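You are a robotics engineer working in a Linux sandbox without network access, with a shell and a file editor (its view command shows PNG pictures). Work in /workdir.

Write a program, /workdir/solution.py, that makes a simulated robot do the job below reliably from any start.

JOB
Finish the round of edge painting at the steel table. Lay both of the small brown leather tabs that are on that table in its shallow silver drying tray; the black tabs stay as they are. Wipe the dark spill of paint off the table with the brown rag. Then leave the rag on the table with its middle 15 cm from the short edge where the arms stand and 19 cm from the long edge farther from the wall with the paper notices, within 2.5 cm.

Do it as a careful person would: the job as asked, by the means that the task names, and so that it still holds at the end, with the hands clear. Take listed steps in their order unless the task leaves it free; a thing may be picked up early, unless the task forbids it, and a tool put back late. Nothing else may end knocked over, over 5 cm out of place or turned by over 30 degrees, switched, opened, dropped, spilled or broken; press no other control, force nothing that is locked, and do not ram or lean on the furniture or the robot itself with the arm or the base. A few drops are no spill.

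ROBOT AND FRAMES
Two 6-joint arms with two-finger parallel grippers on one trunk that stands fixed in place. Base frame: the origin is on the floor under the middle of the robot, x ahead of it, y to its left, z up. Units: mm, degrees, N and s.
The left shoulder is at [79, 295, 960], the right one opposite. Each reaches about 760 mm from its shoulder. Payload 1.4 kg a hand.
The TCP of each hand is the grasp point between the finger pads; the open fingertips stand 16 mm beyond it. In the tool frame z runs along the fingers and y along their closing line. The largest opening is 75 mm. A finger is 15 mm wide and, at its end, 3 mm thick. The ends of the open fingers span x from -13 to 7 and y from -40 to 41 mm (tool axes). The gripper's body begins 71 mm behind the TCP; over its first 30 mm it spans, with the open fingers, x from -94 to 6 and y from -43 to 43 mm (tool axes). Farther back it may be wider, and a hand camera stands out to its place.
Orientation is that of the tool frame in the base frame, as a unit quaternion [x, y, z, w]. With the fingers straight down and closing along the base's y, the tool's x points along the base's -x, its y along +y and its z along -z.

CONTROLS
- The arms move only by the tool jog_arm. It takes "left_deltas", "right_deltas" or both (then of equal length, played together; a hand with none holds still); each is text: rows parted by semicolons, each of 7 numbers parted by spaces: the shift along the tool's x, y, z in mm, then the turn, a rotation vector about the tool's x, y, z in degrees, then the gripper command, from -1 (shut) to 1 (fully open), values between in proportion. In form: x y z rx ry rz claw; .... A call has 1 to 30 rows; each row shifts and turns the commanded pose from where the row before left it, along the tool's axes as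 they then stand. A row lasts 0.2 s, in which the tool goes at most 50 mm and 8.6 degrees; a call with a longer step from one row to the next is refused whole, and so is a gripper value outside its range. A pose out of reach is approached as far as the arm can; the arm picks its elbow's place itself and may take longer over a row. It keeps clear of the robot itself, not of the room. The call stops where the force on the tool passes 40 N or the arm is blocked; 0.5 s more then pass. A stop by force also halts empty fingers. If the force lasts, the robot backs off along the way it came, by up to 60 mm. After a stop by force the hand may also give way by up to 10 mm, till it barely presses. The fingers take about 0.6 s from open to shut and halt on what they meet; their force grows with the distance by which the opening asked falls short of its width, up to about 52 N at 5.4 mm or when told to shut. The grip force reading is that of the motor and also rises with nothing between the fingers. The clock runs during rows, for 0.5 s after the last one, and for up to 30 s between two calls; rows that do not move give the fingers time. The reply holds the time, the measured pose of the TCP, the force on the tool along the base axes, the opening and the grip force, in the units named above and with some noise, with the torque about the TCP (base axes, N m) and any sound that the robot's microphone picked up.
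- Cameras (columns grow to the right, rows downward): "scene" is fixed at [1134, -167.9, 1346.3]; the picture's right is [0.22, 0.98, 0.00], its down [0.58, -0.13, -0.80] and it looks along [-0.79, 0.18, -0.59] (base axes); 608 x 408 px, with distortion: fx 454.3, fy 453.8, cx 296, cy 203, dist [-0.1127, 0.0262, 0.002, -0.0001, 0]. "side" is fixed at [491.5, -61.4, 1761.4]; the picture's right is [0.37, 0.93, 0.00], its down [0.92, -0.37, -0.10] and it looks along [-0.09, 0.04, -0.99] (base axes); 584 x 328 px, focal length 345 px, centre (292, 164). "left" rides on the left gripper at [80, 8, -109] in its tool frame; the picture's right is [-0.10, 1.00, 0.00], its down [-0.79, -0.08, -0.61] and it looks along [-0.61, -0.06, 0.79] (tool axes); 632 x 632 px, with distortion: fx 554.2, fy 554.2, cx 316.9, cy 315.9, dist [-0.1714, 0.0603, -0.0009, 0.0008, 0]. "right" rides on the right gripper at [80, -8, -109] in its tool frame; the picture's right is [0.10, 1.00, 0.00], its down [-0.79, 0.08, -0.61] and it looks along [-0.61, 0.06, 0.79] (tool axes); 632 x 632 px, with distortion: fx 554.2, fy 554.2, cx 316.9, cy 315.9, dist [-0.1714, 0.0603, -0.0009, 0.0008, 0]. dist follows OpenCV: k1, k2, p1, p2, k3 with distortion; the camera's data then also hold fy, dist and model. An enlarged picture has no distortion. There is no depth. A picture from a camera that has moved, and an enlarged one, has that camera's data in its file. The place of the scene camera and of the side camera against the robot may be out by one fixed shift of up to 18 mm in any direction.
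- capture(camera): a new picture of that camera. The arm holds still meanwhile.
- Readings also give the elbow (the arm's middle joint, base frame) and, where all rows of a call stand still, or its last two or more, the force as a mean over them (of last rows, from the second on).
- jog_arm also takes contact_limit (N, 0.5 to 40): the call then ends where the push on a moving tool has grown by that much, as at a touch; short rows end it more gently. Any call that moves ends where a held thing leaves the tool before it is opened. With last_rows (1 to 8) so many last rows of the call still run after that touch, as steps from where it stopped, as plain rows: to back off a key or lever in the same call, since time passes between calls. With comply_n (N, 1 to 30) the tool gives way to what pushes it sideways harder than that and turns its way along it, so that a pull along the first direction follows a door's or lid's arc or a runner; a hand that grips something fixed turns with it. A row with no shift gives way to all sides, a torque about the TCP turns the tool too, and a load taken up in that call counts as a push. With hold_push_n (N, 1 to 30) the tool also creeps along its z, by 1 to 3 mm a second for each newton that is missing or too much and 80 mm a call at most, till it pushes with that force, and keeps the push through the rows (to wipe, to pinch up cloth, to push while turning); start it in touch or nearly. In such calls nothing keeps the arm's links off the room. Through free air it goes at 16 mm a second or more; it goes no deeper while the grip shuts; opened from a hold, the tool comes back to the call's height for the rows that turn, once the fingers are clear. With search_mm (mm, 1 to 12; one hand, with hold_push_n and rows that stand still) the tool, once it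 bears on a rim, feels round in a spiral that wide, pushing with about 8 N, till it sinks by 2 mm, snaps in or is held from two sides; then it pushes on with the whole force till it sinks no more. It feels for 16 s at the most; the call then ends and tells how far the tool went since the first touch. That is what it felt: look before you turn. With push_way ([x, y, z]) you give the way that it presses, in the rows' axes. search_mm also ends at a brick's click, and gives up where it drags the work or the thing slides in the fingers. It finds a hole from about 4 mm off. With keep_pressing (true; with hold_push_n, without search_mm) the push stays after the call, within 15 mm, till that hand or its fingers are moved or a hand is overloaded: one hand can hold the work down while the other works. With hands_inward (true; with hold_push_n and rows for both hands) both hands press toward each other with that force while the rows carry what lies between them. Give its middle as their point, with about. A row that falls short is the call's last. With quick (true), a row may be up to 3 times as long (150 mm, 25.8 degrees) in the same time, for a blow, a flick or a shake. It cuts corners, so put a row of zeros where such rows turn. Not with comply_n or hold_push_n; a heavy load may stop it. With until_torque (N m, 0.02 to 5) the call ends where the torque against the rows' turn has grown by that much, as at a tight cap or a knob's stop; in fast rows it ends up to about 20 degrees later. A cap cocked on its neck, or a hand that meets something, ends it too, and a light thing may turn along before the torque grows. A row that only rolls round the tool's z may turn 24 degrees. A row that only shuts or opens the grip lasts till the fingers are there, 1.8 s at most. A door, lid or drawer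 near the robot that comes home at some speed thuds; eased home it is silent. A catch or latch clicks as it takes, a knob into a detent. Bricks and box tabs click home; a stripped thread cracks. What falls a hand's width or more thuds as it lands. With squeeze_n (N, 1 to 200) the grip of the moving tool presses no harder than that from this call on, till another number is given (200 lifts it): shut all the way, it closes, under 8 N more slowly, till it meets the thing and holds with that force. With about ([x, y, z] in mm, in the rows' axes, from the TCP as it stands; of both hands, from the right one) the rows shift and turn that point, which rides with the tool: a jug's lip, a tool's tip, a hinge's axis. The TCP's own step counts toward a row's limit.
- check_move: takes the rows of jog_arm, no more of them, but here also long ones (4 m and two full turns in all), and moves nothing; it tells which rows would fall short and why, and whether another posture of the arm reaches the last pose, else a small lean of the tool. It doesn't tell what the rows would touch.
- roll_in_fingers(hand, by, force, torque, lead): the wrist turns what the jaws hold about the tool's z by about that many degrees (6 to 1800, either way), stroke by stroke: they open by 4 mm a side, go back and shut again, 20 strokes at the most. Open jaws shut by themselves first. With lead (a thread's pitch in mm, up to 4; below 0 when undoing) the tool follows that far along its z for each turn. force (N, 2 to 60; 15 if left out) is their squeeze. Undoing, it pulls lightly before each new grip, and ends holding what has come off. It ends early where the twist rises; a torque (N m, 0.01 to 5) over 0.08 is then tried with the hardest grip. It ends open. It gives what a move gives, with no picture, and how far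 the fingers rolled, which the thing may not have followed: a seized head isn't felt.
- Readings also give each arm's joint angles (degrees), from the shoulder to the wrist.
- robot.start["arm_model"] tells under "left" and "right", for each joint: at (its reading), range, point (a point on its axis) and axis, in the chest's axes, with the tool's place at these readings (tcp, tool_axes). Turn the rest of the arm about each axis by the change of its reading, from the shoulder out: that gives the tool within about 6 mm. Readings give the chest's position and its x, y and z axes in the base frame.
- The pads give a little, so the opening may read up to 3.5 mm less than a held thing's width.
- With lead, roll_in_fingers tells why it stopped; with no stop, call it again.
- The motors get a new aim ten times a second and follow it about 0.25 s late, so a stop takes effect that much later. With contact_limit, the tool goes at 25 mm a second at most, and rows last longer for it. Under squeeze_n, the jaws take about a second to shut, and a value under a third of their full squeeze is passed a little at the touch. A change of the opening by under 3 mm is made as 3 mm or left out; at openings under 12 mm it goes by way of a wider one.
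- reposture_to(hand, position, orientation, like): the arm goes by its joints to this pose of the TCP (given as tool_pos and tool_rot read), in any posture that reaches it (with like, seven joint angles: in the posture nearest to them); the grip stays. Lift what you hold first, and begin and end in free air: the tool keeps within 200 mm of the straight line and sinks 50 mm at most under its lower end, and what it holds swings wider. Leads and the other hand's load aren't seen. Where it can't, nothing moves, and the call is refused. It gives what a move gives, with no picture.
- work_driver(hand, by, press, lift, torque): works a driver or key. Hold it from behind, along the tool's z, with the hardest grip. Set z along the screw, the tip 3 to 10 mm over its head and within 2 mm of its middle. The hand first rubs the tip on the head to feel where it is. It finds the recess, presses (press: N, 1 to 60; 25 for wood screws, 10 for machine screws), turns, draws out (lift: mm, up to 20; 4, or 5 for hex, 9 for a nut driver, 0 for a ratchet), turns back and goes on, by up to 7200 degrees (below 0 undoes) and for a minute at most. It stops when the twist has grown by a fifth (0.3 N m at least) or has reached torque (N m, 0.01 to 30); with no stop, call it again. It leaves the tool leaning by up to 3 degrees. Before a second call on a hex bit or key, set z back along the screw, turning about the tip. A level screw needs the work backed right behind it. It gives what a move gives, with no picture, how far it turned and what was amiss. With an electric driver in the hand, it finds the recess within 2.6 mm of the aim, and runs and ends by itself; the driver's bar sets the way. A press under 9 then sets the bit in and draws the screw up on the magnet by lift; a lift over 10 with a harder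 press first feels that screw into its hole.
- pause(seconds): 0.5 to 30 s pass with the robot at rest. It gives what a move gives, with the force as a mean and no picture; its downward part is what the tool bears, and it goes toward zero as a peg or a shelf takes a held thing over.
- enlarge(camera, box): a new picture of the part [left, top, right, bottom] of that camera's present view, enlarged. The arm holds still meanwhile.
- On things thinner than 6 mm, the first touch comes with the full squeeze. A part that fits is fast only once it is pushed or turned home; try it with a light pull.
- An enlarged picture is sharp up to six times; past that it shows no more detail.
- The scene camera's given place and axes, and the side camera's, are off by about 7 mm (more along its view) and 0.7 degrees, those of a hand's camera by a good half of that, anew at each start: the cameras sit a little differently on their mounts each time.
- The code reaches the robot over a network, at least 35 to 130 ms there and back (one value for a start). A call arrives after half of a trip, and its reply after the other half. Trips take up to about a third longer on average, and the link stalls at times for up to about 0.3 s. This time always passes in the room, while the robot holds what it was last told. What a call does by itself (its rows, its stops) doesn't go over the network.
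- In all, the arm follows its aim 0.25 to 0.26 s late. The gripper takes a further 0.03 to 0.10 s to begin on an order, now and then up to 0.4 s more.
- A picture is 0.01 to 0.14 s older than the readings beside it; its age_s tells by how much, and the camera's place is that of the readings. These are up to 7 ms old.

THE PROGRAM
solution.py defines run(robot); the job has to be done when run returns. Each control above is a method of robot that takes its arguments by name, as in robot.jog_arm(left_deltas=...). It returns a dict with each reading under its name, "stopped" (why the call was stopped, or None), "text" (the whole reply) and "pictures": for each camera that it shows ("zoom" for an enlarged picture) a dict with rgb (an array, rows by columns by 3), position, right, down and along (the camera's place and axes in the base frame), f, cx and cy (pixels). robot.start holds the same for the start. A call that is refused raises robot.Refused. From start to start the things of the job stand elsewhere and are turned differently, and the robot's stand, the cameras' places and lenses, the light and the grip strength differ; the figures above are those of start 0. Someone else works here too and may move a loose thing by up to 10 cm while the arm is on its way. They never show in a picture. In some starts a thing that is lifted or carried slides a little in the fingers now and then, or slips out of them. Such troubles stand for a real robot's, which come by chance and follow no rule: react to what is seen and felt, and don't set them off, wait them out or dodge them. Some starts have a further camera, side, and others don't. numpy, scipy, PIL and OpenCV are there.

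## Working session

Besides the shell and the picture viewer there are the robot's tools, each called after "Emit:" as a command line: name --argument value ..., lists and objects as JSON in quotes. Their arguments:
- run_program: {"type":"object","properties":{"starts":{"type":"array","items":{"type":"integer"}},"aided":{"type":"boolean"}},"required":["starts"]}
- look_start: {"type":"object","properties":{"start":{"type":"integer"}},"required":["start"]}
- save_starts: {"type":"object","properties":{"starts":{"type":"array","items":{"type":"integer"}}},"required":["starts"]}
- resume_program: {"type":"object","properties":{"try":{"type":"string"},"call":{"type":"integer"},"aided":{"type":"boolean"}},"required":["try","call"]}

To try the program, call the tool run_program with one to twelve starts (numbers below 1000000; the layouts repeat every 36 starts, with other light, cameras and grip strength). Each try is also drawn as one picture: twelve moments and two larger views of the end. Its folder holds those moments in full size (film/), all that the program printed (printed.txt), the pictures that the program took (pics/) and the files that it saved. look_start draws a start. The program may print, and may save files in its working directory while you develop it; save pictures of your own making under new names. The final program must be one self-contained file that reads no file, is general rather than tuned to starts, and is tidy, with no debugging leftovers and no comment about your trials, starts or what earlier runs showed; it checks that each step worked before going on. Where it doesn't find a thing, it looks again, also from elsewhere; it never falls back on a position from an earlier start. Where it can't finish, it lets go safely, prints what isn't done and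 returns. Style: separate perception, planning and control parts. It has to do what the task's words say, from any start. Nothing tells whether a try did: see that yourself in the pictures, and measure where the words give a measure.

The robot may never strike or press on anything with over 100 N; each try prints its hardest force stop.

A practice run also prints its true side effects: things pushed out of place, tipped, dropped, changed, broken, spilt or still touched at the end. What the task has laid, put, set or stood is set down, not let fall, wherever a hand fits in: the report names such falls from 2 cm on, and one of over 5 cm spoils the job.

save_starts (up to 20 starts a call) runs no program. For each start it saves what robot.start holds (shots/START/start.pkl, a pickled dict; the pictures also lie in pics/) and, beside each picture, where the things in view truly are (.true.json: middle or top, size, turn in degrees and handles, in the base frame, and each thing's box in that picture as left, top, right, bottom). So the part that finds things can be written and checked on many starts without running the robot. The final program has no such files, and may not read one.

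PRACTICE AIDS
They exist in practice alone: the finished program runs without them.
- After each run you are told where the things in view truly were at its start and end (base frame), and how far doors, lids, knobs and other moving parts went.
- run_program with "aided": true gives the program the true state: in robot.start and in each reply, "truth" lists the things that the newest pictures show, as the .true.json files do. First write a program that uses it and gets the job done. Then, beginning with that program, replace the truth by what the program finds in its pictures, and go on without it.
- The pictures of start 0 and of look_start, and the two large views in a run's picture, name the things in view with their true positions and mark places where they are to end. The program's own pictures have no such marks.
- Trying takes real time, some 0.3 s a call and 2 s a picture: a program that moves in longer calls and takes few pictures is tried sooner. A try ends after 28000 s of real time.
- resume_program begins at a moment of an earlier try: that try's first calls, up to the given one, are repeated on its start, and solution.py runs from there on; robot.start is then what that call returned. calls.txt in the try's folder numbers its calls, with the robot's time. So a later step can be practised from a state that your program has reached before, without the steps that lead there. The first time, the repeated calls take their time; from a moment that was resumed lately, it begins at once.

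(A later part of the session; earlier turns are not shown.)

```bash
cd /workdir; cat src/a_head.py src/b_see.py
```

```text
"""Edge-painting round: brown tabs into the tray, spill wiped up, rag left at its place.

Lengths are in mm, angles in degrees, places in the robot's base frame.
"""
from dataclasses import dataclass, replace

import cv2
import numpy as np
from scipy.ndimage import map_coordinates
from scipy.optimize import least_squares
from scipy.spatial import ConvexHull
from scipy.spatial.transform import Rotation

UP = np.array([0.0, 0.0, 1.0])
TABLE_Z = 750.0
TAB_SIZE = np.array([31.0, 16.0, 2.0])
TAB_FACE = (31.1, 14.98, 6.7)           # length, width and corner radius inside the bevel
TRAY_SIZE = np.array([180.0, 130.0, 16.0])
BOX_HEIGHT = 58.0
RAG_HEIGHT = 12.0
RAG_PLACE = {180: 150.0, 90: 190.0}     # bearing of a table edge (the arms', the one away from the wall): distance
WORK_AREA = np.array([520.0, 0.0, TABLE_Z])
WORK_RADIUS = 420.0
CLEAR_Z = TABLE_Z + 100.0               # from here up, a hand passes over all that is on the table

FINGERTIP = np.array([0.0, 0.0, 16.0])  # between the fingertips, in the tool frame
FINGER_OUTLINE = np.array([             # of one fingertip as its hand's camera sees it, from the pad out
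    [-12.1, 0, 8.7], [-6.1, 0, 15.4], [4.9, 0, 14.8], [4.9, 1, 15.0],
    [4.9, 2, 15.8], [4.9, 3.1, 14.7], [4.9, 7.5, -10.3]])
HAND_CAMERA = np.array([80.0, 0.0, -109.0])
FULL_GAP = 75.0
FULL_SQUEEZE = 200.0                    # N; more than the gripper has


class Trouble(Exception):
    """A step did not work out."""


class NotFound(Trouble):
    """A search of the whole work area was in vain."""


def turn(axis, degrees):
    return Rotation.from_rotvec(np.radians(degrees) * np.asarray(axis, float))


def heading(degrees):
    return np.array([np.cos(np.radians(degrees)), np.sin(np.radians(degrees)), 0.0])


def bearing(vector):
    return np.degrees(np.arctan2(vector[1], vector[0]))


def apart(a, b):
    """Distance between two places, seen from above."""
    return np.hypot(a[0] - b[0], a[1] - b[1])


# ---------------------------------------------------------------- perception

@dataclass
class Flat:
    """A flat thing: the middle of its top, and its axes (x lengthwise, z out of the top)."""
    middle: np.ndarray
    axes: Rotation

    @property
    def normal(self):
        return self.axes.apply(UP)

    def to_base(self, points):
        points = np.asarray(points, float)
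        return self.middle + points @ self.axes.as_matrix().T[:points.shape[-1]]

    def to_own(self, points):
        return (np.asarray(points, float) - self.middle) @ self.axes.as_matrix()


def level_at(middle, yaw=0.0):
    return Flat(np.asarray(middle, float), turn(UP, yaw))


class View:
    """A picture with the camera that took it."""

    def __init__(self, picture, offset=0.0, cast=None, hidden=()):
        self.rgb = picture["rgb"].astype(np.float32)
        self.origin = np.asarray(picture["position"], float) + offset
        self.axes = np.array([picture["right"], picture["down"], picture["along"]], float)
        self.focal = np.array([picture["f"], picture.get("fy", picture["f"])], float)
        self.centre = np.array([picture["cx"], picture["cy"]], float)
        self.dist = np.asarray(picture.get("dist", np.zeros(5)), float)
        self.size = np.array(self.rgb.shape[1::-1])
        logs = np.log(cv2.GaussianBlur(self.rgb, (0, 0), 1.0) + 4)
        tint = logs[..., :2] - logs[..., 1:]
        self.grey = self.rgb.mean(axis=2)
        if cast is None:
            neutral = (self.grey > 40) & (self.grey < 230) & (np.abs(tint).max(axis=2) < 0.15)
            cast = np.median(tint[neutral], axis=0) if neutral.any() else np.zeros(2)
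        self.cast = cast
        self.red, self.yellow = np.float32(np.moveaxis(tint - cast, 2, 0))
        self.free = np.ones(self.grey.shape, np.uint8)
        for body in hidden:
            cv2.fillConvexPoly(self.free, cv2.convexHull(np.int32(self.project(body))), 0)

    def project(self, points):
        seen = (np.asarray(points, float) - self.origin) @ self.axes.T
        depth = np.maximum(seen[..., 2], 1e-3)
        x, y = seen[..., 0] / depth, seen[..., 1] / depth
        k1, k2, p1, p2, k3 = self.dist
        r2 = np.minimum(x * x + y * y, 1.2)
        gain = 1 + r2 * (k1 + r2 * (k2 + r2 * k3))
        bent = np.stack([x * gain + 2 * p1 * x * y + p2 * (r2 + 2 * x * x),
                         y * gain + p1 * (r2 + 2 * y * y) + 2 * p2 * x * y], axis=-1)
        return np.clip(bent * self.focal + self.centre, -5000, 5000)

    def rays(self, pixels):
        bent = (np.asarray(pixels, float).reshape(-1, 1, 2) - self.centre) / self.focal
        flat = cv2.undistortPoints(bent, np.eye(3), self.dist).reshape(-1, 2)
        return np.c_[flat, np.ones(len(flat))] @ self.axes

    def on_level(self, pixels, z):
        rays = self.rays(pixels)
        return self.origin + rays * (z - self.origin[2]) / np.minimum(rays[:, 2:], -1e-3)

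    def from_above(self, plane, half, step, *layers):
        """A square of the plane, rows along its x, columns along its y: what is in sight, then the layers."""
        ticks = np.arange(-half, half + step / 2, step)
        pixels = np.float32(self.project(plane.to_base(np.stack(np.meshgrid(ticks, ticks, indexing="ij"), -1))))
        in_sight = cv2.remap(self.free, pixels, None, cv2.INTER_NEAREST)
        maps = [cv2.remap(layer, pixels, None, cv2.INTER_LINEAR, borderMode=cv2.BORDER_REPLICATE)
                for layer in layers]
        return (cv2.erode(in_sight, np.ones((5, 5), np.uint8)) > 0, *maps)

    def box_round(self, point, radius):
        """The square of the picture that holds a ball round the point."""
        half = np.clip(radius * self.focal[0] / np.linalg.norm(point - self.origin),
                       self.size[0] / 12, self.size.min() / 2)
        middle = np.clip(self.project(point), half, self.size - half)
        return [int(v) for v in (*(middle - half), *(middle + half))]


def drift_between(before, after):
    """By how many pixels the picture of a hand's camera has shifted, in its part that the fingers leave free."""
    strips = [view.grey[:view.size[1] // 3].copy() for view in (before, after)]
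    return np.hypot(*cv2.phaseCorrelate(*strips, cv2.createHanningWindow(strips[0].shape[::-1], cv2.CV_32F))[0])


def hand_bodies(gap):
    """Corners of the fingers and of the gripper's body, in the tool frame."""
    finger = np.array([[7, -1, 17], [7, 5, 17], [-8, -1, 17], [-14, -1, 8], [7, 10, -10],
                       [0, 30, -55], [0, 30, -75], [-60, -1, -60], [0, -1, -75]]) + [0, gap / 2, 0]
    body = [[x, y, z] for x in (8, -94) for y in (-75, 75) for z in (-62, -90)]
    return [finger, finger * [1, -1, 1], np.array(body)]


def measure_camera_offset(view, pos, rot, gap):
    """How far a hand's camera sits from its given place (tool axes), told by the fingertips; or None."""
    logs = np.log(cv2.GaussianBlur(view.rgb.max(axis=2), (0, 0), 0.8) + 10)
    tips, pixels = [], []
    for side in (-1, 1):
        corners = pos + rot.apply((FINGER_OUTLINE + [0, gap / 2, 0]) * [1, side, 1])
        drawn = view.project(corners)
        run = np.r_[0, np.cumsum(np.linalg.norm(np.diff(drawn, axis=0), axis=1))]
        ticks = np.arange(0, run[-1], 1.5)
        line = np.c_[np.interp(ticks, run, drawn[:, 0]), np.interp(ticks, run, drawn[:, 1])]
        out = side * np.gradient(line, axis=0)[:, ::-1] * [1, -1]
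        out *= 1.2 / np.linalg.norm(out, axis=1, keepdims=True)
        weight = 1.0 + 3.0 * (np.abs(ticks - run[3]) < 7)
        shift = np.zeros(2)
        for span, step in ((40, 1.0), (1, 0.2)):
            shifts = shift + np.stack(np.meshgrid(*[np.arange(-span, span + step / 2, step)] * 2), -1).reshape(-1, 1, 2)
            outer, inner = (cv2.remap(logs, np.float32(line + shifts + way), None, cv2.INTER_LINEAR)
                            for way in (out, -out))
            match = np.tanh((outer - inner) / 0.3) @ weight / weight.sum()
            shift = shifts[np.argmax(match), 0]
        if match.max() < 0.7:
            return None
        tips.append(corners[3])
        pixels.append(drawn[3] + shift)
    fit = least_squares(lambda v: (view.project(np.array(tips) - rot.apply(v)) - pixels).ravel(), np.zeros(3))
    return fit.x if np.abs(fit.fun).max() < 2.0 and np.linalg.norm(fit.x) < 18 else None


def brown_patches(view, z=TABLE_Z + TAB_SIZE[2], least_red=0.28):
    """Rough poses of the patches that have the brown tabs' colour and about their size."""
    mask = np.uint8((view.red > 0.8 * least_red) & (view.yellow > 0.25 * least_red))
    for outline in cv2.findContours(mask, cv2.RETR_EXTERNAL, cv2.CHAIN_APPROX_NONE)[0]:
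        if len(outline) < 10:
            continue
        moments = cv2.moments(np.float32(view.on_level(outline, z)[:, :2]))
        if not 60 < moments["m00"] < 1200:
            continue
        inside = cv2.drawContours(np.zeros_like(mask), [outline], 0, 1, -1) > 0
        red, yellow = np.median(view.red[inside]), np.median(view.yellow[inside])
        if red > least_red and 0.35 * red < yellow < 1.05 * red:
            yaw = np.degrees(np.arctan2(2 * moments["mu11"], moments["mu20"] - moments["mu02"])) / 2
            middle = [moments["m10"] / moments["m00"], moments["m01"] / moments["m00"], z]
            yield level_at(middle, yaw)


def standing_tabs(view):
    """The brown tabs that stand on a long edge, told by their lit tan rims.

    Each is given as if it lay flat at half its height, so that a pinch by the sides takes it by its faces.
    """
    z = TABLE_Z + TAB_SIZE[1] / 2
    rim = np.uint8((view.red > 0.155) & (view.yellow > np.maximum(1.05 * view.red, 0.19)))
    width = max(int(view.focal[0] / (view.origin[2] - z)), 1)
    rim = cv2.morphologyEx(rim, cv2.MORPH_OPEN, cv2.getStructuringElement(cv2.MORPH_ELLIPSE, (width, width)))
    for outline in cv2.findContours(rim, cv2.RETR_EXTERNAL, cv2.CHAIN_APPROX_NONE)[0]:
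        middle, sides, angle = cv2.minAreaRect(np.float32(view.on_level(outline, z)[:, :2]))
        if 22 < max(sides) < 42 and min(sides) < 7:
            inside = cv2.drawContours(np.zeros_like(rim), [outline], 0, 1, -1) > 0
            if np.percentile(view.grey[inside], 70) > 85:
                yield level_at([*middle, z], angle + 90 * (sides[1] > sides[0]))


def tab_patches(view):
    """Rough poses of all that may be a brown tab, lying or standing."""
    lying = list(brown_patches(view))
    return lying + [tab for tab in standing_tabs(view) if all(apart(tab.middle, other.middle) > 14 for other in lying)]


def is_brown_at(view, place):
    """Whether a brown tab's face or edge shows at a place."""
    column, row = np.int32(view.project(place))
    return np.percentile((view.red + view.yellow)[row - 8:row + 9, column - 8:column + 9], 85) > 0.2


def off_outline(points, length, width, radius):
    """Signed distance from a rounded rectangle."""
    over = np.abs(points) - [length / 2 - radius, width / 2 - radius]
    return np.linalg.norm(np.maximum(over, 0), axis=-1) + np.minimum(over.max(axis=-1), 0) - radius


def outline_points(length, width, radius, count):
    """Points along a rounded rectangle, with their outward normals."""
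    ways = np.array([heading(a)[:2] for a in np.arange(count) * 360 / count]) * [length, width]
    points = ways / 2
    for _ in range(4):
        out = np.sign(points) * np.maximum(np.abs(points) - [length / 2 - radius, width / 2 - radius], 0)
        out /= np.linalg.norm(out, axis=1, keepdims=True)
        points = points - out * off_outline(points, length, width, radius)[:, None]
    return points, out


def face_border(view, tones, tab, span):
    """Pixels where, going outward near the expected outline, the colour of a tab's top has fallen to half."""
    points, out = outline_points(*TAB_FACE, 120)
    ticks = np.arange(-span - 0.5, span, 0.03)
    probes = view.project(tab.to_base(points[:, None] + ticks[:, None] * out[:, None]))
    across = cv2.remap(tones, np.float32(probes), None, cv2.INTER_LINEAR)
    inside = across[:, :16].mean(axis=1, keepdims=True)
    ended = (across < inside / 2).any(axis=2)
    found = np.flatnonzero(ended.any(axis=1) & (inside[:, 0] > [8, 2]).all(axis=1))
    return probes[found, ended[found].argmax(axis=1)]


def nearest_patch(view, place, reach):
    """The brown patch within reach of a place, else a tab's rim, else a patch that a sheen makes paler; or None."""
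    for kind in (brown_patches(view, place[2]), standing_tabs(view), brown_patches(view, place[2], least_red=0.17)):
        patches = [patch for patch in kind if apart(patch.middle, place) < reach]
        if patches:
            return min(patches, key=lambda patch: apart(patch.middle, place))
    return None


def off_face(tab, view, rays):
    """How far outside the outline of a tab's face the rays meet its plane, as the camera sees it."""
    eye, ways = tab.to_own(view.origin), rays @ tab.axes.as_matrix()
    points = (eye - ways * eye[2] / np.minimum(ways[:, 2:], -0.05))[:, :2]
    off = off_outline(points, *TAB_FACE)
    out = np.c_[[off_outline(points + way, *TAB_FACE) - off for way in np.eye(2) * 0.01]].T / 0.01
    return off * np.sqrt(np.maximum(1 - (out @ eye[:2] / np.linalg.norm(eye)) ** 2, 0.02))


def adjust_tab(tab, view, pixels, slack, same_slope=False):
    """The pose near the given one whose outline best meets the pixels, and how far each of them is off then."""
    rays = view.rays(pixels)

    def pose(v):
        return Flat(tab.middle + v[:3], tab.axes * turn(UP * v[3] if same_slope else v[3:], 1.0))

    fit = least_squares(lambda v: off_face(pose(v), view, rays), np.zeros(4 if same_slope else 6),
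                        loss="cauchy", f_scale=slack, max_nfev=40)
    return pose(fit.x), np.abs(fit.fun)


def turned_like(guess, tab):
    """The same tab, with its lengthwise axis pointing the way that of the guess does."""
    flipped = (guess.axes.inv() * tab.axes).as_matrix()[0, 0] < 0
    return Flat(tab.middle, tab.axes * turn(UP, 180 * flipped))


def fit_tab(view, guess, same_slope):
    """The pose of the brown tab at about the guess, from its known outline in an enlarged picture; or None.

    Where the slope is taken over from the guess, part of the tab may be hidden. Else it may lie at any slope.
    """
    r, g, b = cv2.split(cv2.GaussianBlur(view.rgb, (0, 0), 1.5))
    r, b = r * np.exp(-view.cast[0]), b * np.exp(view.cast[1])
    tones = np.float32(np.dstack([r - b, (r + b) / 2 - g]))     # the second tells the face from its tan bevel
    brown = (view.red > 0.14) & (view.yellow > 0.04)
    core = brown & (np.linalg.norm(np.indices(brown.shape).T - view.project(guess.middle)[::-1], axis=2).T < 60)
    if not core.any():
        return None
    face = np.uint8(brown & (tones > np.median(tones[core], axis=0) / 2).all(axis=2))
    contours = cv2.findContours(cv2.morphologyEx(face, cv2.MORPH_OPEN, np.ones((5, 5), np.uint8)),
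                                cv2.RETR_EXTERNAL, cv2.CHAIN_APPROX_NONE)[0]
    contours = [contour[:, 0] for contour in contours if len(contour) > 120]
    if not contours:
        return None
    pixels = min(contours, key=lambda contour: np.linalg.norm(contour.mean(axis=0) - view.project(guess.middle)))
    pixels = pixels[::len(pixels) // 60]
    starts = [guess]
    if not same_slope:
        starts += [Flat(guess.middle, guess.axes * turn(heading(way), 45)) for way in range(0, 360, 90)]
    fits = []
    for start in starts:
        tab, _ = adjust_tab(start, view, pixels, 1.0, same_slope)
        for span in (2.5, 1.2, 0.7):
            border = face_border(view, tones, tab, span)
            if len(border) < 50:
                break
            tab, off = adjust_tab(tab, view, border, span / 8, same_slope)
        else:
            if np.sum(off < 0.2) > (70 if same_slope else 90) and tab.normal[2] > -0.2:
                fits.append((np.minimum(off, 0.2).mean() - 0.002 * len(off) - 0.01 * tab.normal[2], tab))
    return min(fits, key=lambda fit: fit[0])[1] if fits else None


class Clearance:
    """The distance, round a tab, to the nearest outline of anything else."""
    HALF, STEP = 36.0, 0.25

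    def __init__(self, view, tab):
        logs = np.log(cv2.GaussianBlur(view.grey, (0, 0), 1.0) + 10)
        in_sight, logs = view.from_above(tab, self.HALF, self.STEP, logs)
        fine, coarse = (np.hypot(*np.gradient(cv2.GaussianBlur(logs, (0, 0), s / self.STEP), self.STEP))
                        for s in (0.15, 1.0))
        own = off_outline(np.moveaxis(np.indices(logs.shape), 0, 2) * self.STEP - self.HALF, *TAB_FACE) < 2.0
        self.edges = (fine - coarse > 0.08) & in_sight & ~own
        self.distance = cv2.distanceTransform(np.uint8(~self.edges), cv2.DIST_L2, 5) * self.STEP

    def least(self, points):
        return map_coordinates(self.distance, (points.T + self.HALF) / self.STEP, order=1, mode="nearest").min()


class Box:
    """The paint box, as seen from above."""

    def __init__(self, points):
        hull = ConvexHull(points[:, :2])
        self.sides, self.area = hull.equations, hull.volume
        self.middle = np.r_[points[:, :2].mean(axis=0), TABLE_Z]

    def distance(self, points):
        return (points[..., :2] @ self.sides[:, :2].T + self.sides[:, 2]).max(axis=-1)


def find_box(view):
    """The largest pink patch of about the paint box's size; or None."""
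    step = 2.0
    plane = level_at(WORK_AREA + BOX_HEIGHT * UP)
    in_sight, red, yellow = view.from_above(plane, WORK_RADIUS, step, view.red, view.yellow)
    pink = np.uint8(in_sight & (red > 0.4) & (yellow < -0.1))
    pink = cv2.morphologyEx(pink, cv2.MORPH_OPEN, np.ones((2, 2), np.uint8))
    count, labels = cv2.connectedComponents(cv2.dilate(pink, np.ones((9, 9), np.uint8)))
    patches = [np.argwhere((labels == k) & (pink > 0)) * step - WORK_RADIUS for k in range(1, count)]
    boxes = [Box(plane.to_base(patch)) for patch in patches if len(patch) > 500]
    return max((box for box in boxes if 9000 < box.area < 40000), key=lambda box: box.area, default=None)


def find_tray(view, near, reach):
    """The tray's rim within reach of a place: a bright, even field with straight edges on all sides; or None."""
    step = 2.0
    half = reach + np.linalg.norm(TRAY_SIZE[:2]) / 2
    along, across = np.int32(TRAY_SIZE[:2] / 2 / step - 1)
    logs = np.log(cv2.GaussianBlur(view.grey, (0, 0), 0.8) + 20)
    dark = np.log(0.48 * np.percentile(view.grey, 95) + 20)
    best, tray = 0.65, None
    for yaw in range(-90, 90, 3):
        plane = level_at([near[0], near[1], TABLE_Z + TRAY_SIZE[2]], yaw)
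        in_sight, field = view.from_above(plane, half, step, logs)
        dx, dy = (np.abs(slope) for slope in np.gradient(field))
        seen = np.float32(in_sight)

        def mean(values, size):
            return cv2.blur(np.float32(values) * seen, size) / (cv2.blur(seen, size) + 0.05)

        ends = mean(cv2.dilate(np.uint8(dx > 0.04 + 3 * dy), np.ones((5, 1), np.uint8)), (2 * across - 12, 1))
        flanks = mean(cv2.dilate(np.uint8(dy > 0.04 + 3 * dx), np.ones((1, 5), np.uint8)), (1, 2 * along - 12))
        sides = np.sort([np.roll(ends, along, 0), np.roll(ends, -along, 0),
                         np.roll(flanks, across, 1), np.roll(flanks, -across, 1)], axis=0)
        clutter = mean((dx + dy > 0.05) | (field < dark), (2 * across - 16, 2 * along - 16))
        score = cv2.GaussianBlur(np.float32(sides.mean(axis=0) + sides[0] / 2 - 2 * clutter), (0, 0), 1.0)
        offsets = np.moveaxis(np.indices(score.shape), 0, 2) * step - half
        score[np.linalg.norm(offsets, axis=2) > reach] = 0
        if score.max() > best:
            best, tray = score.max(), Flat(plane.to_base(offsets.reshape(-1, 2)[score.argmax()]), plane.axes)
    return tray


def lies_in(tray, place):
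    return np.all(np.abs(tray.to_own(place)[:2]) < TRAY_SIZE[:2] / 2 - 4)


@dataclass
class Rag:
    middle: np.ndarray
    outline: np.ndarray
    area: float
    whole: bool         # nothing of it is hidden or cut off

    def depth_at(self, place):
        """How far a place lies inside the outline."""
        return cv2.pointPolygonTest(np.float32(self.outline[:, :2]), (float(place[0]), float(place[1])), True)


def find_rag(view, near, reach):
    """The largest dull brown patch of a rag's size within reach of a place; or None."""
    step, half = 2.0, reach + 130.0
    plane = level_at([near[0], near[1], TABLE_Z + RAG_HEIGHT])
    in_sight, red, yellow, grey = view.from_above(plane, half, step, view.red, view.yellow, view.grey)
    disc = cv2.getStructuringElement(cv2.MORPH_ELLIPSE, (13, 13))
    mask = np.uint8(in_sight & (red > 0.075) & (red < 0.4) & (grey < 190))
    mask = cv2.morphologyEx(cv2.morphologyEx(mask, cv2.MORPH_CLOSE, np.ones((3, 3), np.uint8)), cv2.MORPH_OPEN, disc)
    rags = []
    for outline in cv2.findContours(mask, cv2.RETR_EXTERNAL, cv2.CHAIN_APPROX_NONE)[0]:
        inside = cv2.drawContours(np.zeros_like(mask), [outline], 0, 1, -1)
        area = inside.sum() * step ** 2
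        middle = plane.to_base(np.argwhere(inside).mean(axis=0) * step - half)
        dull = np.median(yellow[inside > 0]) < 0.6 * np.median(red[inside > 0]) < 0.17
        if dull and 4000 < area < 45000 and apart(middle, near) < reach:
            whole = in_sight[cv2.dilate(inside, np.ones((5, 5), np.uint8)) > 0].all()
            rags.append(Rag(middle, plane.to_base(outline[:, 0, ::-1] * step - half), area, whole))
    return max(rags, key=lambda rag: rag.area, default=None)


def find_table_edge(view, rag, way):
    """The distance from the rag's middle to the first long straight edge at about that bearing; or None."""
    step, half = 1.5, 480.0
    plane = level_at([rag.middle[0], rag.middle[1], TABLE_Z], way)
    in_sight, logs = view.from_above(plane, half, step, np.log(cv2.GaussianBlur(view.grey, (0, 0), 0.8) + 20))
    outline = np.int32((plane.to_own(rag.outline)[:, 1::-1] + half) / step)
    bare = cv2.erode(cv2.fillPoly(np.uint8(in_sight), [outline], 0), np.ones((13, 13), np.uint8)) > 0
    across, along = (np.abs(slope) for slope in np.gradient(cv2.GaussianBlur(logs, (0, 0), sigmaX=5.0, sigmaY=0.8)))
    crest = (across >= np.roll(across, 1, 0)) & (across > np.roll(across, -1, 0))
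    out, side = (np.argwhere(bare & crest & (across > 0.008 + 5 * along)) * step - half).T
    ahead = (out > 0) & (np.abs(side) < 260)
    out, side = out[ahead], side[ahead]
    slants = np.radians(np.arange(-7, 7.1, 0.25))
    votes = np.array([np.histogram(out * np.cos(a) + side * np.sin(a), np.arange(0, half, step))[0] for a in slants])
    length = cv2.blur(np.float32(votes), (2, 1)) * 2 * step
    enough = np.flatnonzero(length.max(axis=0) > 150)
    if not len(enough):
        return None
    return (enough[0] + length[:, enough[0]:enough[0] + 6].max(axis=0).argmax()) * step


def rag_to_edges(view, near):
    """The distances from the rag's middle to the table's edges that this picture tells, by the edge's bearing."""
    rag = find_rag(view, near, 180)
    if rag is None or not rag.whole:
        return {}
    distances = {way: find_table_edge(view, rag, way) for way in RAG_PLACE}
    return {way: distance for way, distance in distances.items() if distance is not None}


@dataclass
class Spill:
    middle: np.ndarray
    outline: np.ndarray
    evidence: float


def step_outward(logs, points, ways):
    """The sudden part of the rise in brightness at these points of a map, along these ways."""
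    def at(distance):
        return map_coordinates(logs, np.moveaxis(points + distance * ways, -1, 0), order=1, mode="nearest")

    return 1.5 * (at(1.5) - at(-1.5)) - 0.5 * (at(4.5) - at(-4.5))


def trace_rim(logs, centre):
    """The smooth loop round a centre along which it gets sharply brighter outward, and the share of it that does."""
    ways, radii = np.array([heading(a)[:2] for a in range(0, 360, 4)]), np.arange(12.0, 56.0)
    gain = np.tanh(step_outward(logs, centre + radii[:, None, None] * ways, ways).T / 0.05)
    bend = 0.1 * (radii - radii[:, None]) ** 2
    total, sources = np.zeros(len(radii)), []
    for row in np.tile(gain, (3, 1)):
        sources.append((total - bend).argmax(axis=1))
        total = (total - bend).max(axis=1) + row
    track = [total.argmax()]
    for source in sources[:0:-1]:
        track.append(source[track[-1]])
    track = np.array(track[::-1][len(ways):2 * len(ways)])
    return centre + radii[track, None] * ways, np.mean(gain[np.arange(len(ways)), track] > 0.45)


def find_spill(view, near, reach):
    """A puddle: a dark, sharply rimmed patch on the bare steel, with no hard edges in it or about it; or None."""
    half = reach + 70.0
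    plane = level_at([near[0], near[1], TABLE_Z])
    in_sight, logs, red = view.from_above(plane, half, 1.0, np.log(view.grey + 20), view.red)
    fine, coarse = (np.hypot(*np.gradient(cv2.GaussianBlur(logs, (0, 0), s))) for s in (1.0, 3.0))
    foreign = cv2.morphologyEx(np.uint8(~in_sight | (np.abs(red) > 0.08)), cv2.MORPH_OPEN, np.ones((5, 5), np.uint8))
    edges = np.uint8(fine - coarse > 0.008) & (1 - cv2.dilate(foreign, np.ones((13, 13), np.uint8)))
    edges = cv2.morphologyEx(edges, cv2.MORPH_CLOSE, np.ones((5, 5), np.uint8))
    hard = (fine - coarse > 0.05) | (foreign > 0)
    spills = []
    for contour in cv2.findContours(edges, cv2.RETR_EXTERNAL, cv2.CHAIN_APPROX_NONE)[0]:
        (column, row), sides, _ = cv2.minAreaRect(contour)
        if min(sides) < 22 or max(sides) > 120 or np.hypot(row - half, column - half) > reach:
            continue
        line, rimmed = trace_rim(cv2.GaussianBlur(logs, (0, 0), 0.7), np.array([row, column]))
        inside = cv2.fillPoly(np.zeros_like(edges), [np.int32(line[:, ::-1] + 0.5)], 1)
        from_rim = cv2.distanceTransform(1 - inside, cv2.DIST_L2, 3) + cv2.distanceTransform(inside, cv2.DIST_L2, 3)
        about = (from_rim > 4) & ((inside > 0) | (from_rim < 10))
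        if inside.sum() > 900:
            spills.append(Spill(plane.to_base(np.argwhere(inside).mean(axis=0) - half), plane.to_base(line - half),
                                rimmed - 3 * hard[about].mean()))
    return max(spills, key=lambda spill: spill.evidence, default=None)


def stain_left(view, spill):
    """The step in brightness across the spill's former outline, as a share; None where that is out of sight."""
    half = 90.0
    plane = level_at(spill.middle)
    in_sight, logs, red = view.from_above(plane, half, 1.0, np.log(view.grey + 20), view.red)
    bare = cv2.erode(np.uint8(in_sight & (np.abs(cv2.blur(red, (3, 3))) < 0.08)), np.ones((13, 13), np.uint8))
    line = plane.to_own(spill.outline)[:, :2]
    line = line[map_coordinates(bare, (line + half).T, order=0) > 0]
    if len(line) < 0.7 * len(spill.outline):
        return None
    shifts = np.stack(np.meshgrid(*[np.arange(-8, 9)] * 2), -1).reshape(-1, 1, 2)
    steps = step_outward(cv2.GaussianBlur(logs, (0, 0), 0.7), line + half + shifts,
                         line / np.linalg.norm(line, axis=1, keepdims=True))
    return np.median(steps, axis=1).max()
```

```bash
cd /workdir; cat src/c_plan.py src/d_arm.py
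```

```text
# ------------------------------------------------------------------ planning

FINGERS_DOWN = Rotation.from_quat([0, 1, 0, 0])
LEANS = (0, 6, 12, 18, 24, 30, 36)


def hand_rot(yaw, lean=0.0, toward=None):
    """Fingers down and turned by yaw; their tips swung out by lean, toward that bearing or else straight ahead."""
    return turn(heading((yaw if toward is None else toward) + 90), -lean) * turn(UP, yaw) * FINGERS_DOWN


def poses_on(spot, tool_point, yaw, toward=None, leans=LEANS):
    """Poses that put a point of the tool frame on a spot, the most upright first."""
    rots = [hand_rot(yaw, lean, toward) for lean in leans]
    return [(spot - rot.apply(tool_point), rot) for rot in rots]


def in_sight_at(distance):
    """The point of the tool frame that the hand's camera sees at that distance, well clear of the fingers."""
    return HAND_CAMERA + distance * np.array([-0.36, 0.0, 0.93])


def search_spots(near, shoulder):
    """Spots for a hand to look at: the likeliest, then all of its side of the work area, outward from there."""
    grid = [WORK_AREA + [x, y, 0] for x in (-140, 0, 140) for y in range(-420, 421, 140)]
    grid = [spot for spot in grid if apart(spot, shoulder) < 720]
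    return [np.array([near[0], near[1], TABLE_Z])] + sorted(grid, key=lambda spot: apart(spot, near))


def pinch_axes(tab, yaw):
    """Axes for a hand that is turned by yaw against a tab: y along the closing line, z as upright as that allows."""
    y = tab.axes.apply(heading(yaw + 90))
    x = heading(bearing(y) - 90)
    return Rotation.from_matrix(np.array([x, y, np.cross(x, y)]).T)


def box_room(box, pose, gap, sight=False):
    """How far the paint box is from the hand at a pose, and, with sight, from its camera's view of the fingertips."""
    pos, rot = pose
    bodies = hand_bodies(gap) + [HAND_CAMERA + [[x, y, z] for x in (-20, 20) for y in (-30, 30) for z in (-20, 20)]]
    if sight:
        bodies.append(np.array([HAND_CAMERA, FINGERTIP + [10, -8, 0], FINGERTIP + [10, 8, 0]]))
    shares = np.linspace(0, 1, 9)[:, None, None, None]
    chords = [(shares * body + (1 - shares) * body[:, None]).reshape(-1, 3) for body in bodies]
    points = pos + rot.apply(np.vstack(chords))
    low = points[points[:, 2] < TABLE_Z + BOX_HEIGHT + 8]
    return box.distance(low).min() if box is not None and len(low) else np.inf


@dataclass
class Pinch:
    """A way to take a tab at its middle."""
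    yaw: float          # of the hand against the tab
    spot: np.ndarray    # of the middle between the fingertips, in the tab's axes
    gap: float
    width: float        # of the tab between the fingers
    merit: float
    lean: float = 0.0

    def way_down(self, tab):
        return pinch_axes(tab, self.yaw).apply(-UP)

    def slant(self, tab):
        """The angle between the ends of the fingers and the tab's face."""
        x, _, z = pinch_axes(tab, self.yaw).inv().apply(tab.normal)
        return self.lean + np.degrees(np.arctan2(x, z))

    def pose(self, tab, height):
        """The tool's pose with the fingertips this high over the tab's face. Aslant, their lower corners take it."""
        rot = pinch_axes(tab, self.yaw) * hand_rot(0, self.lean)
        corner = FINGERTIP + [np.clip(self.slant(tab) / 4, -8, 3), 0, 0]
        return tab.to_base(self.spot) - height * self.way_down(tab) - rot.apply(corner), rot

    def is_over(self, tab, pos):
        along, across, _ = pinch_axes(tab, self.yaw).inv().apply(pos - self.pose(tab, 0)[0])
        return abs(along) < 1.8 and abs(across) < 1.1


def finger_room(clearance, start, out, along):
    """The best distance of one open finger from the tab's side, and the margin that it has there."""
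    best = (-np.inf, 0.0)
    for distance in np.arange(2.0, 4.1, 0.5):
        swept = np.array([start + out * d + along * s
                          for d in np.arange(1.0, distance + 3.6, 0.5) for s in np.linspace(-5.5, 5.5, 12)])
        best = max(best, (min(distance, 3.0, clearance.least(swept)) - 0.05 * abs(distance - 3.0), distance))
    return best


def plan_pinch(tab, yaw, clearance):
    """The upright pinch with the most room for the fingers, with the hand turned by yaw against the tab."""
    by_sides = yaw % 180 == 0
    width = TAB_SIZE[1] if by_sides else TAB_SIZE[0]
    along, out = heading(yaw)[:2], heading(yaw + 90)[:2]
    (room_a, a), (room_b, b) = (finger_room(clearance, way * width / 2, way, along) for way in (out, -out))
    return Pinch(yaw, out * (a - b) / 2, width + a + b, width, min(room_a, room_b) - (0 if by_sides else 1.5))


def plan_pinches(tab, clearance, box, arm_bearing, failed):
    """Ways to take the tab that keep off the paint box, the best first; those like the failed ones come later."""
    pinches = []
    for yaw in (0, 90, 180, 270):
        closing = tab.axes.apply(heading(yaw + 90))
        twist = abs((bearing(closing) - 90 - arm_bearing + 180) % 360 - 180)
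        roll = np.degrees(np.arcsin(abs(closing[2])))
        if twist > 116 or roll > 35:
            continue
        upright = plan_pinch(tab, yaw, clearance)
        for lean in range(-18, 31, 6):
            pinch = replace(upright, lean=lean)
            pos, rot = pinch.pose(tab, -3)
            room = box_room(box, (pos, rot), pinch.gap, sight=True)
            likeness = sum(max(1 - (rot.inv() * other).magnitude(), 0) for other in failed)
            pinch.merit -= 0.001 * (3 * twist + 4 * roll ** 2 + lean ** 2 + 2 * min(abs(pinch.slant(tab)), 30) ** 2)
            pinch.merit -= 0.3 * max(8 - room, 0) + 2.5 * likeness
            if room > 0:
                pinches.append(pinch)
    return sorted(pinches, key=lambda pinch: -pinch.merit)


def stroke_over(tab):
    """A line for the shut fingertips that pushes the top of a steeply standing tab the way it leans."""
    top = max(tab.to_base(outline_points(*TAB_FACE, 60)[0]), key=lambda point: point[2])
    way = -heading(bearing(tab.normal))
    return top - 4 * UP - 14 * way, top - 4 * UP + 12 * way


def free_spots_in(tray, laid, shoulder):
    """Spots on the tray's floor, away from the tabs that lie there: one on its middle line, then a nearer one."""
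    def best(offsets):
        spots = [tray.to_base([x, y, 2 - TRAY_SIZE[2]]) for x, y in offsets]
        return max(spots, key=lambda spot: min([60] + [apart(spot, tray.to_base(tab)) for tab in laid])
                   - 0.2 * apart(spot, shoulder))

    return [best((x, 0) for x in range(-35, 36, 10)), best((x, y) for x in (-50, -10) for y in (-25, 25))]


def carry_path(start, end, box, haste):
    """Poses from one to the other at the same height: straight, but round the paint box. With haste, turning early."""
    (pos, rot), (end_pos, end_rot) = start, end
    swing = (rot.inv() * end_rot).as_rotvec(degrees=True)
    tip, end_tip = pos + rot.apply(FINGERTIP), end_pos + end_rot.apply(FINGERTIP)
    count = int(apart(tip, end_tip) / 30) + 1
    path = []
    for share in np.arange(1, count) / count:
        place = (1 - share) * tip * [1, 1, 0] + share * end_tip * [1, 1, 0] + end_tip * UP
        while box is not None and box.distance(place) < 55:
            place += 2 * heading(bearing(place - box.middle))
        turned = rot * turn(swing, min(haste * share, 1))
        path.append((place - turned.apply(FINGERTIP), turned))
    return path + [end]


def wipe_strokes(spill):
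    """Places for the rag's middle: to and fro over the spill, in lanes side by side, to end beyond it."""
    lanes = (0, 0, -14, -14, 14, 14) * 2
    return [spill.middle + [lane, 60 * (-1) ** k, 0] for k, lane in enumerate(lanes)] + [spill.middle + [0, 115, 0]]


def shift_to_place(measures):
    """The shift that brings the rag to its place; None unless most measures of each edge, two at least, agree."""
    shift = np.zeros(3)
    for way, wanted in RAG_PLACE.items():
        distances = [measure[way] for measure in measures if way in measure]
        agreeing = max(([d for d in distances if 0 <= d - least < 20] for least in distances), key=len, default=[])
        if len(agreeing) < 2 or len(agreeing) <= len(distances) / 2:
            return None
        shift += heading(way) * (np.mean(agreeing) - wanted)
    return shift


# ------------------------------------------------------------------- control

class Camera:
    """A fixed camera. Its offset is a correction of its given place."""

    def __init__(self, robot, name):
        self.robot, self.name = robot, name
        self.offset = np.zeros(3)

    def _view(self, picture, cast=None):
        return View(picture, self.offset, cast)

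    def look(self):
        return self._view(self.robot.capture(camera=self.name)["pictures"][self.name])

    def look_closer(self, view, point, radius):
        reply = self.robot.enlarge(camera=self.name, box=view.box_round(point, radius))
        return self._view(reply["pictures"]["zoom"], view.cast)


class HandCamera(Camera):
    """A camera that rides on a hand. Its offset is in the tool's axes."""

    def __init__(self, arm):
        super().__init__(arm.robot, arm.side)
        self.arm = arm
        self.calibrated = False

    def _view(self, picture, cast=None):
        arm = self.arm
        righted = {axis: arm.hidden_tilt.apply(picture[axis]) for axis in ("right", "down", "along")}
        righted["position"] = arm.pos + arm.hidden_tilt.apply(picture["position"] - arm.pos)
        bodies = [arm.pos + arm.rot.apply(body) for body in hand_bodies(arm.gap)]
        return View({**picture, **righted}, arm.rot.apply(self.offset), cast, bodies)

    def look(self):
        """A view from the hand at rest. On its soft joints, it may go on swaying for a while after a move."""
        view = super().look()
        for _ in range(8):
            self.arm.wait(0.5)
            before, view = view, super().look()
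            if drift_between(before, view) < 1.5:
                break
        return view

    def calibrate(self):
        """Find the offset from the fingertips, where they stand out from what is behind them."""
        if not self.calibrated:
            offset = measure_camera_offset(self.look(), self.arm.pos, self.arm.rot, self.arm.gap)
            if offset is not None:
                self.offset, self.calibrated = offset, True


class Arm:
    """One arm with its hand and camera. Keeps track of the commanded pose (the aim) beside the measured one."""

    def __init__(self, robot, side):
        self.robot, self.side = robot, side
        self.shoulder = np.array(robot.start["arm_model"][side]["point"][0]) + robot.start["chest position"]
        self.hidden_tilt = Rotation.identity()      # turns the hand as it is read into the hand as it is
        self.levelled = False
        self._read(robot.start)
        self.aim_pos, self.aim_rot, self.aim_gap = self.pos, self.rot, FULL_GAP
        self.pushing = False
        self.camera = HandCamera(self)

    def _read(self, reply):
        self.pos = np.array(reply[f"{self.side}_tool_pos"], float)
        self.rot = self.hidden_tilt * Rotation.from_quat(reply[f"{self.side}_tool_rot"])
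        self.gap = reply[f"{self.side}_finger_gap"]
        self.joints = list(reply[f"{self.side}_joint angles"])

    @property
    def tip(self):
        return self.pos + self.rot.apply(FINGERTIP)

    @property
    def holding(self):
        return self.aim_gap == 0 and self.gap > 0.2

    def bearing_to(self, place):
        return bearing(place - self.shoulder)

    def level_by(self, normal):
        """Learn the hand's hidden tilt from the normal that its camera tells for a level thing."""
        self.hidden_tilt, self.levelled = Rotation.align_vectors([UP], [normal])[0], True
        self.rot, self.aim_rot = self.hidden_tilt * self.rot, self.hidden_tilt * self.aim_rot

    def _rows(self, poses, step, swing_step=8.0):
        """Rows that lead the aim straight through the poses."""
        rows, (pos, rot) = [], (self.aim_pos, self.aim_rot)
        for next_pos, next_rot in poses:
            shift, swing = next_pos - pos, (rot.inv() * next_rot).as_rotvec(degrees=True)
            count = int(max(np.linalg.norm(shift) / step, np.linalg.norm(swing) / swing_step)) + 1
            as_read = [self.hidden_tilt.inv() * rot * turn(swing, k / count) for k in range(count)]
            rows += [[*axes.inv().apply(shift / count), *(swing / count)] for axes in as_read]
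            pos, rot = next_pos, next_rot
        return rows

    def _deltas(self, rows):
        claw = 2 * self.aim_gap / FULL_GAP - 1
        return {f"{self.side}_deltas": "; ".join(" ".join(f"{v:.3f}" for v in (*row, claw)) for row in rows)}

    def _jog(self, rows, **options):
        for first in range(0, len(rows), 30):
            reply = self.robot.jog_arm(**self._deltas(rows[first:first + 30]), **options)
            self._read(reply)
            if reply["stopped"]:
                self.aim_pos, self.aim_rot = self.pos, self.rot
                raise Trouble(f"the {self.side} arm was {reply['stopped']}")

    def wait(self, seconds):
        self._read(self.robot.pause(seconds=seconds))

    def can_follow(self, *poses):
        """Whether the arm reaches the poses, with some reach to spare."""
        farther = [(pos + 12 * heading(self.bearing_to(pos)), rot) for pos, rot in poses]
        return "every row is in reach" in self.robot.check_move(**self._deltas(self._rows(farther, 120, 30)))["text"]

    def follow(self, *poses, step=35.0, gap=None, **options):
        """Move through the poses in straight lines."""
        if gap is not None:
            self.aim_gap = gap
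        self._jog(self._rows(poses, step) + [[0] * 6], **options)
        self.aim_pos, self.aim_rot = poses[-1]

    def carry(self, *poses, **options):
        """Move a held thing through the poses; tell whether that went without a stop."""
        try:
            self.follow(*poses, **options)
        except Trouble:
            self.hold()
            return False
        return True

    def shift(self, by, step=35.0, **options):
        self.follow((self.aim_pos + by, self.aim_rot), step=step, **options)

    def set_gap(self, gap, **options):
        self.aim_gap = gap
        self._jog([[0] * 6] * 6, **options)
        if gap:
            self.aim_gap = min(self.gap, FULL_GAP)

    def grip(self, force):
        """Shut the fingers with that force, and again where that was cut short because a thing shifted in them."""
        try:
            self.set_gap(0, squeeze_n=force)
        except Trouble:
            self.set_gap(0, squeeze_n=force)

    def hold(self):
        """Grip firmly, but a thin thing just so that it still shows in the gap; tell whether a thing is held."""
        if self.gap > 5:
            self.grip(FULL_SQUEEZE)
        if self.gap <= 5:
            self.grip(8)
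        return self.holding

    def rise(self):
        """Go up clear of the things on the table, drawing in a little, as the reach shrinks with height."""
        if self.aim_pos[2] < TABLE_Z + 50:
            self.shift(UP * (TABLE_Z + 55 - self.aim_pos[2]), step=12.0)
        if self.aim_pos[2] < CLEAR_Z:
            self.shift((UP - 0.25 * heading(self.bearing_to(self.pos))) * (CLEAR_Z + 5 - self.aim_pos[2]))

    def travel(self, choices, gap=FULL_GAP):
        """Go, over the things on the table, to the first of these poses that is in reach; tell whether one was."""
        self.rise()
        for pos, rot in choices:
            route = [(pos + UP * max(CLEAR_Z - pos[2], 0), rot), (pos, rot)]
            if self.can_follow(*route):
                self.follow(*route, gap=gap)
                return True
        return False

    def point_camera(self, spot, distance, yaw=None, gap=FULL_GAP):
        """Bring the hand's camera to that distance from a spot; tell whether it got there."""
        toward = self.bearing_to(spot)
        return self.travel(poses_on(spot, in_sight_at(distance), toward if yaw is None else yaw, toward), gap)

    def park(self):
        """Let go, and go up and aside, out of the other arm's and the cameras' way."""
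        self.let_go()
        place = self.shoulder + [190, 120 * np.sign(self.shoulder[1]), 50]
        self.follow((place, hand_rot(0)), gap=FULL_GAP)

    def sink_to(self, pos, way=-UP, step=3.0, press=8.0, within=np.inf):
        """Go down a line to a place in small steps, each of which steers back onto the line.

        Tells whether something held the hand up, so that it fell behind its aim by a further `press`.
        """
        free = (self.aim_pos - self.pos) @ way
        for _ in range(int((pos - self.pos) @ way / step) + 14):
            ahead = (pos - self.pos) @ way
            aside = pos - self.pos - ahead * way
            if ahead < 0.5 and np.linalg.norm(aside) < within:
                break
            self.shift(0.8 * aside + way * np.clip(ahead + 0.5, 0.3, step), step=3.5)
            if (self.aim_pos - self.pos) @ way > free + press:
                return True
        return False

    def touch_down(self):
        if not self.sink_to(self.pos + UP * (TABLE_Z - 12 - self.tip[2]), step=5.0):
            raise Trouble(f"the {self.side} hand felt nothing under it")

    def push_down(self, force):
        """Begin to bear on what the fingers touch; the robot then sets the height of the aim by itself."""
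        self.pushing = True
        self.set_gap(self.aim_gap, hold_push_n=force)

    def let_go(self):
        """Open the hand, setting down first what it holds, and rise."""
        if self.pushing:
            self.shift(8 * UP, step=2.0)
            self.set_gap(60)
            self.shift(70 * UP, step=12.0)
            self.aim_pos, self.pushing = self.pos, False
            as_read = (self.hidden_tilt.inv() * self.aim_rot).as_quat()
            self._read(self.robot.reposture_to(hand=self.side, position=self.pos.tolist(),
                                               orientation=as_read.tolist(), like=self.joints))
        elif self.aim_gap == 0:
            self.set_down()
        self.rise()

    def set_down(self):
        """Lower what the fingers hold and open them. Fingers that seem empty open where they are, before any rise."""
        for attempt in range(3):
            try:
                if self.hold() if attempt else self.holding:
                    self.lower_held()
                break
            except Trouble:
                continue
        on_edge = self.holding and self.gap <= 5
        beside = self.pos + UP * max(TABLE_Z + 9 - self.tip[2], 0)
        self.set_gap(max(self.gap, 15) + 10 if self.holding else 12)
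        if on_edge:     # stroke it over with one finger, so that it lies flat
            way = heading(bearing(self.aim_rot.apply([0, 1, 0])))
            self.follow((beside, self.aim_rot), step=6.0)
            self.sink_to(beside + 24 * way, way, step=4.0, press=12.0)

    def lower_held(self):
        """Go down till the held thing touches, easing the grip just before."""
        self.shift(-UP * (self.aim_pos[2] - self.pos[2] + 12), step=4.0)
        touching = self.sink_to(self.pos + UP * (TABLE_Z + 15 - self.tip[2]), step=4.0)
        self.grip(2)
        if not touching:
            self.sink_to(self.pos + UP * (TABLE_Z - 6 - self.tip[2]), step=2.5, press=6.0)
```

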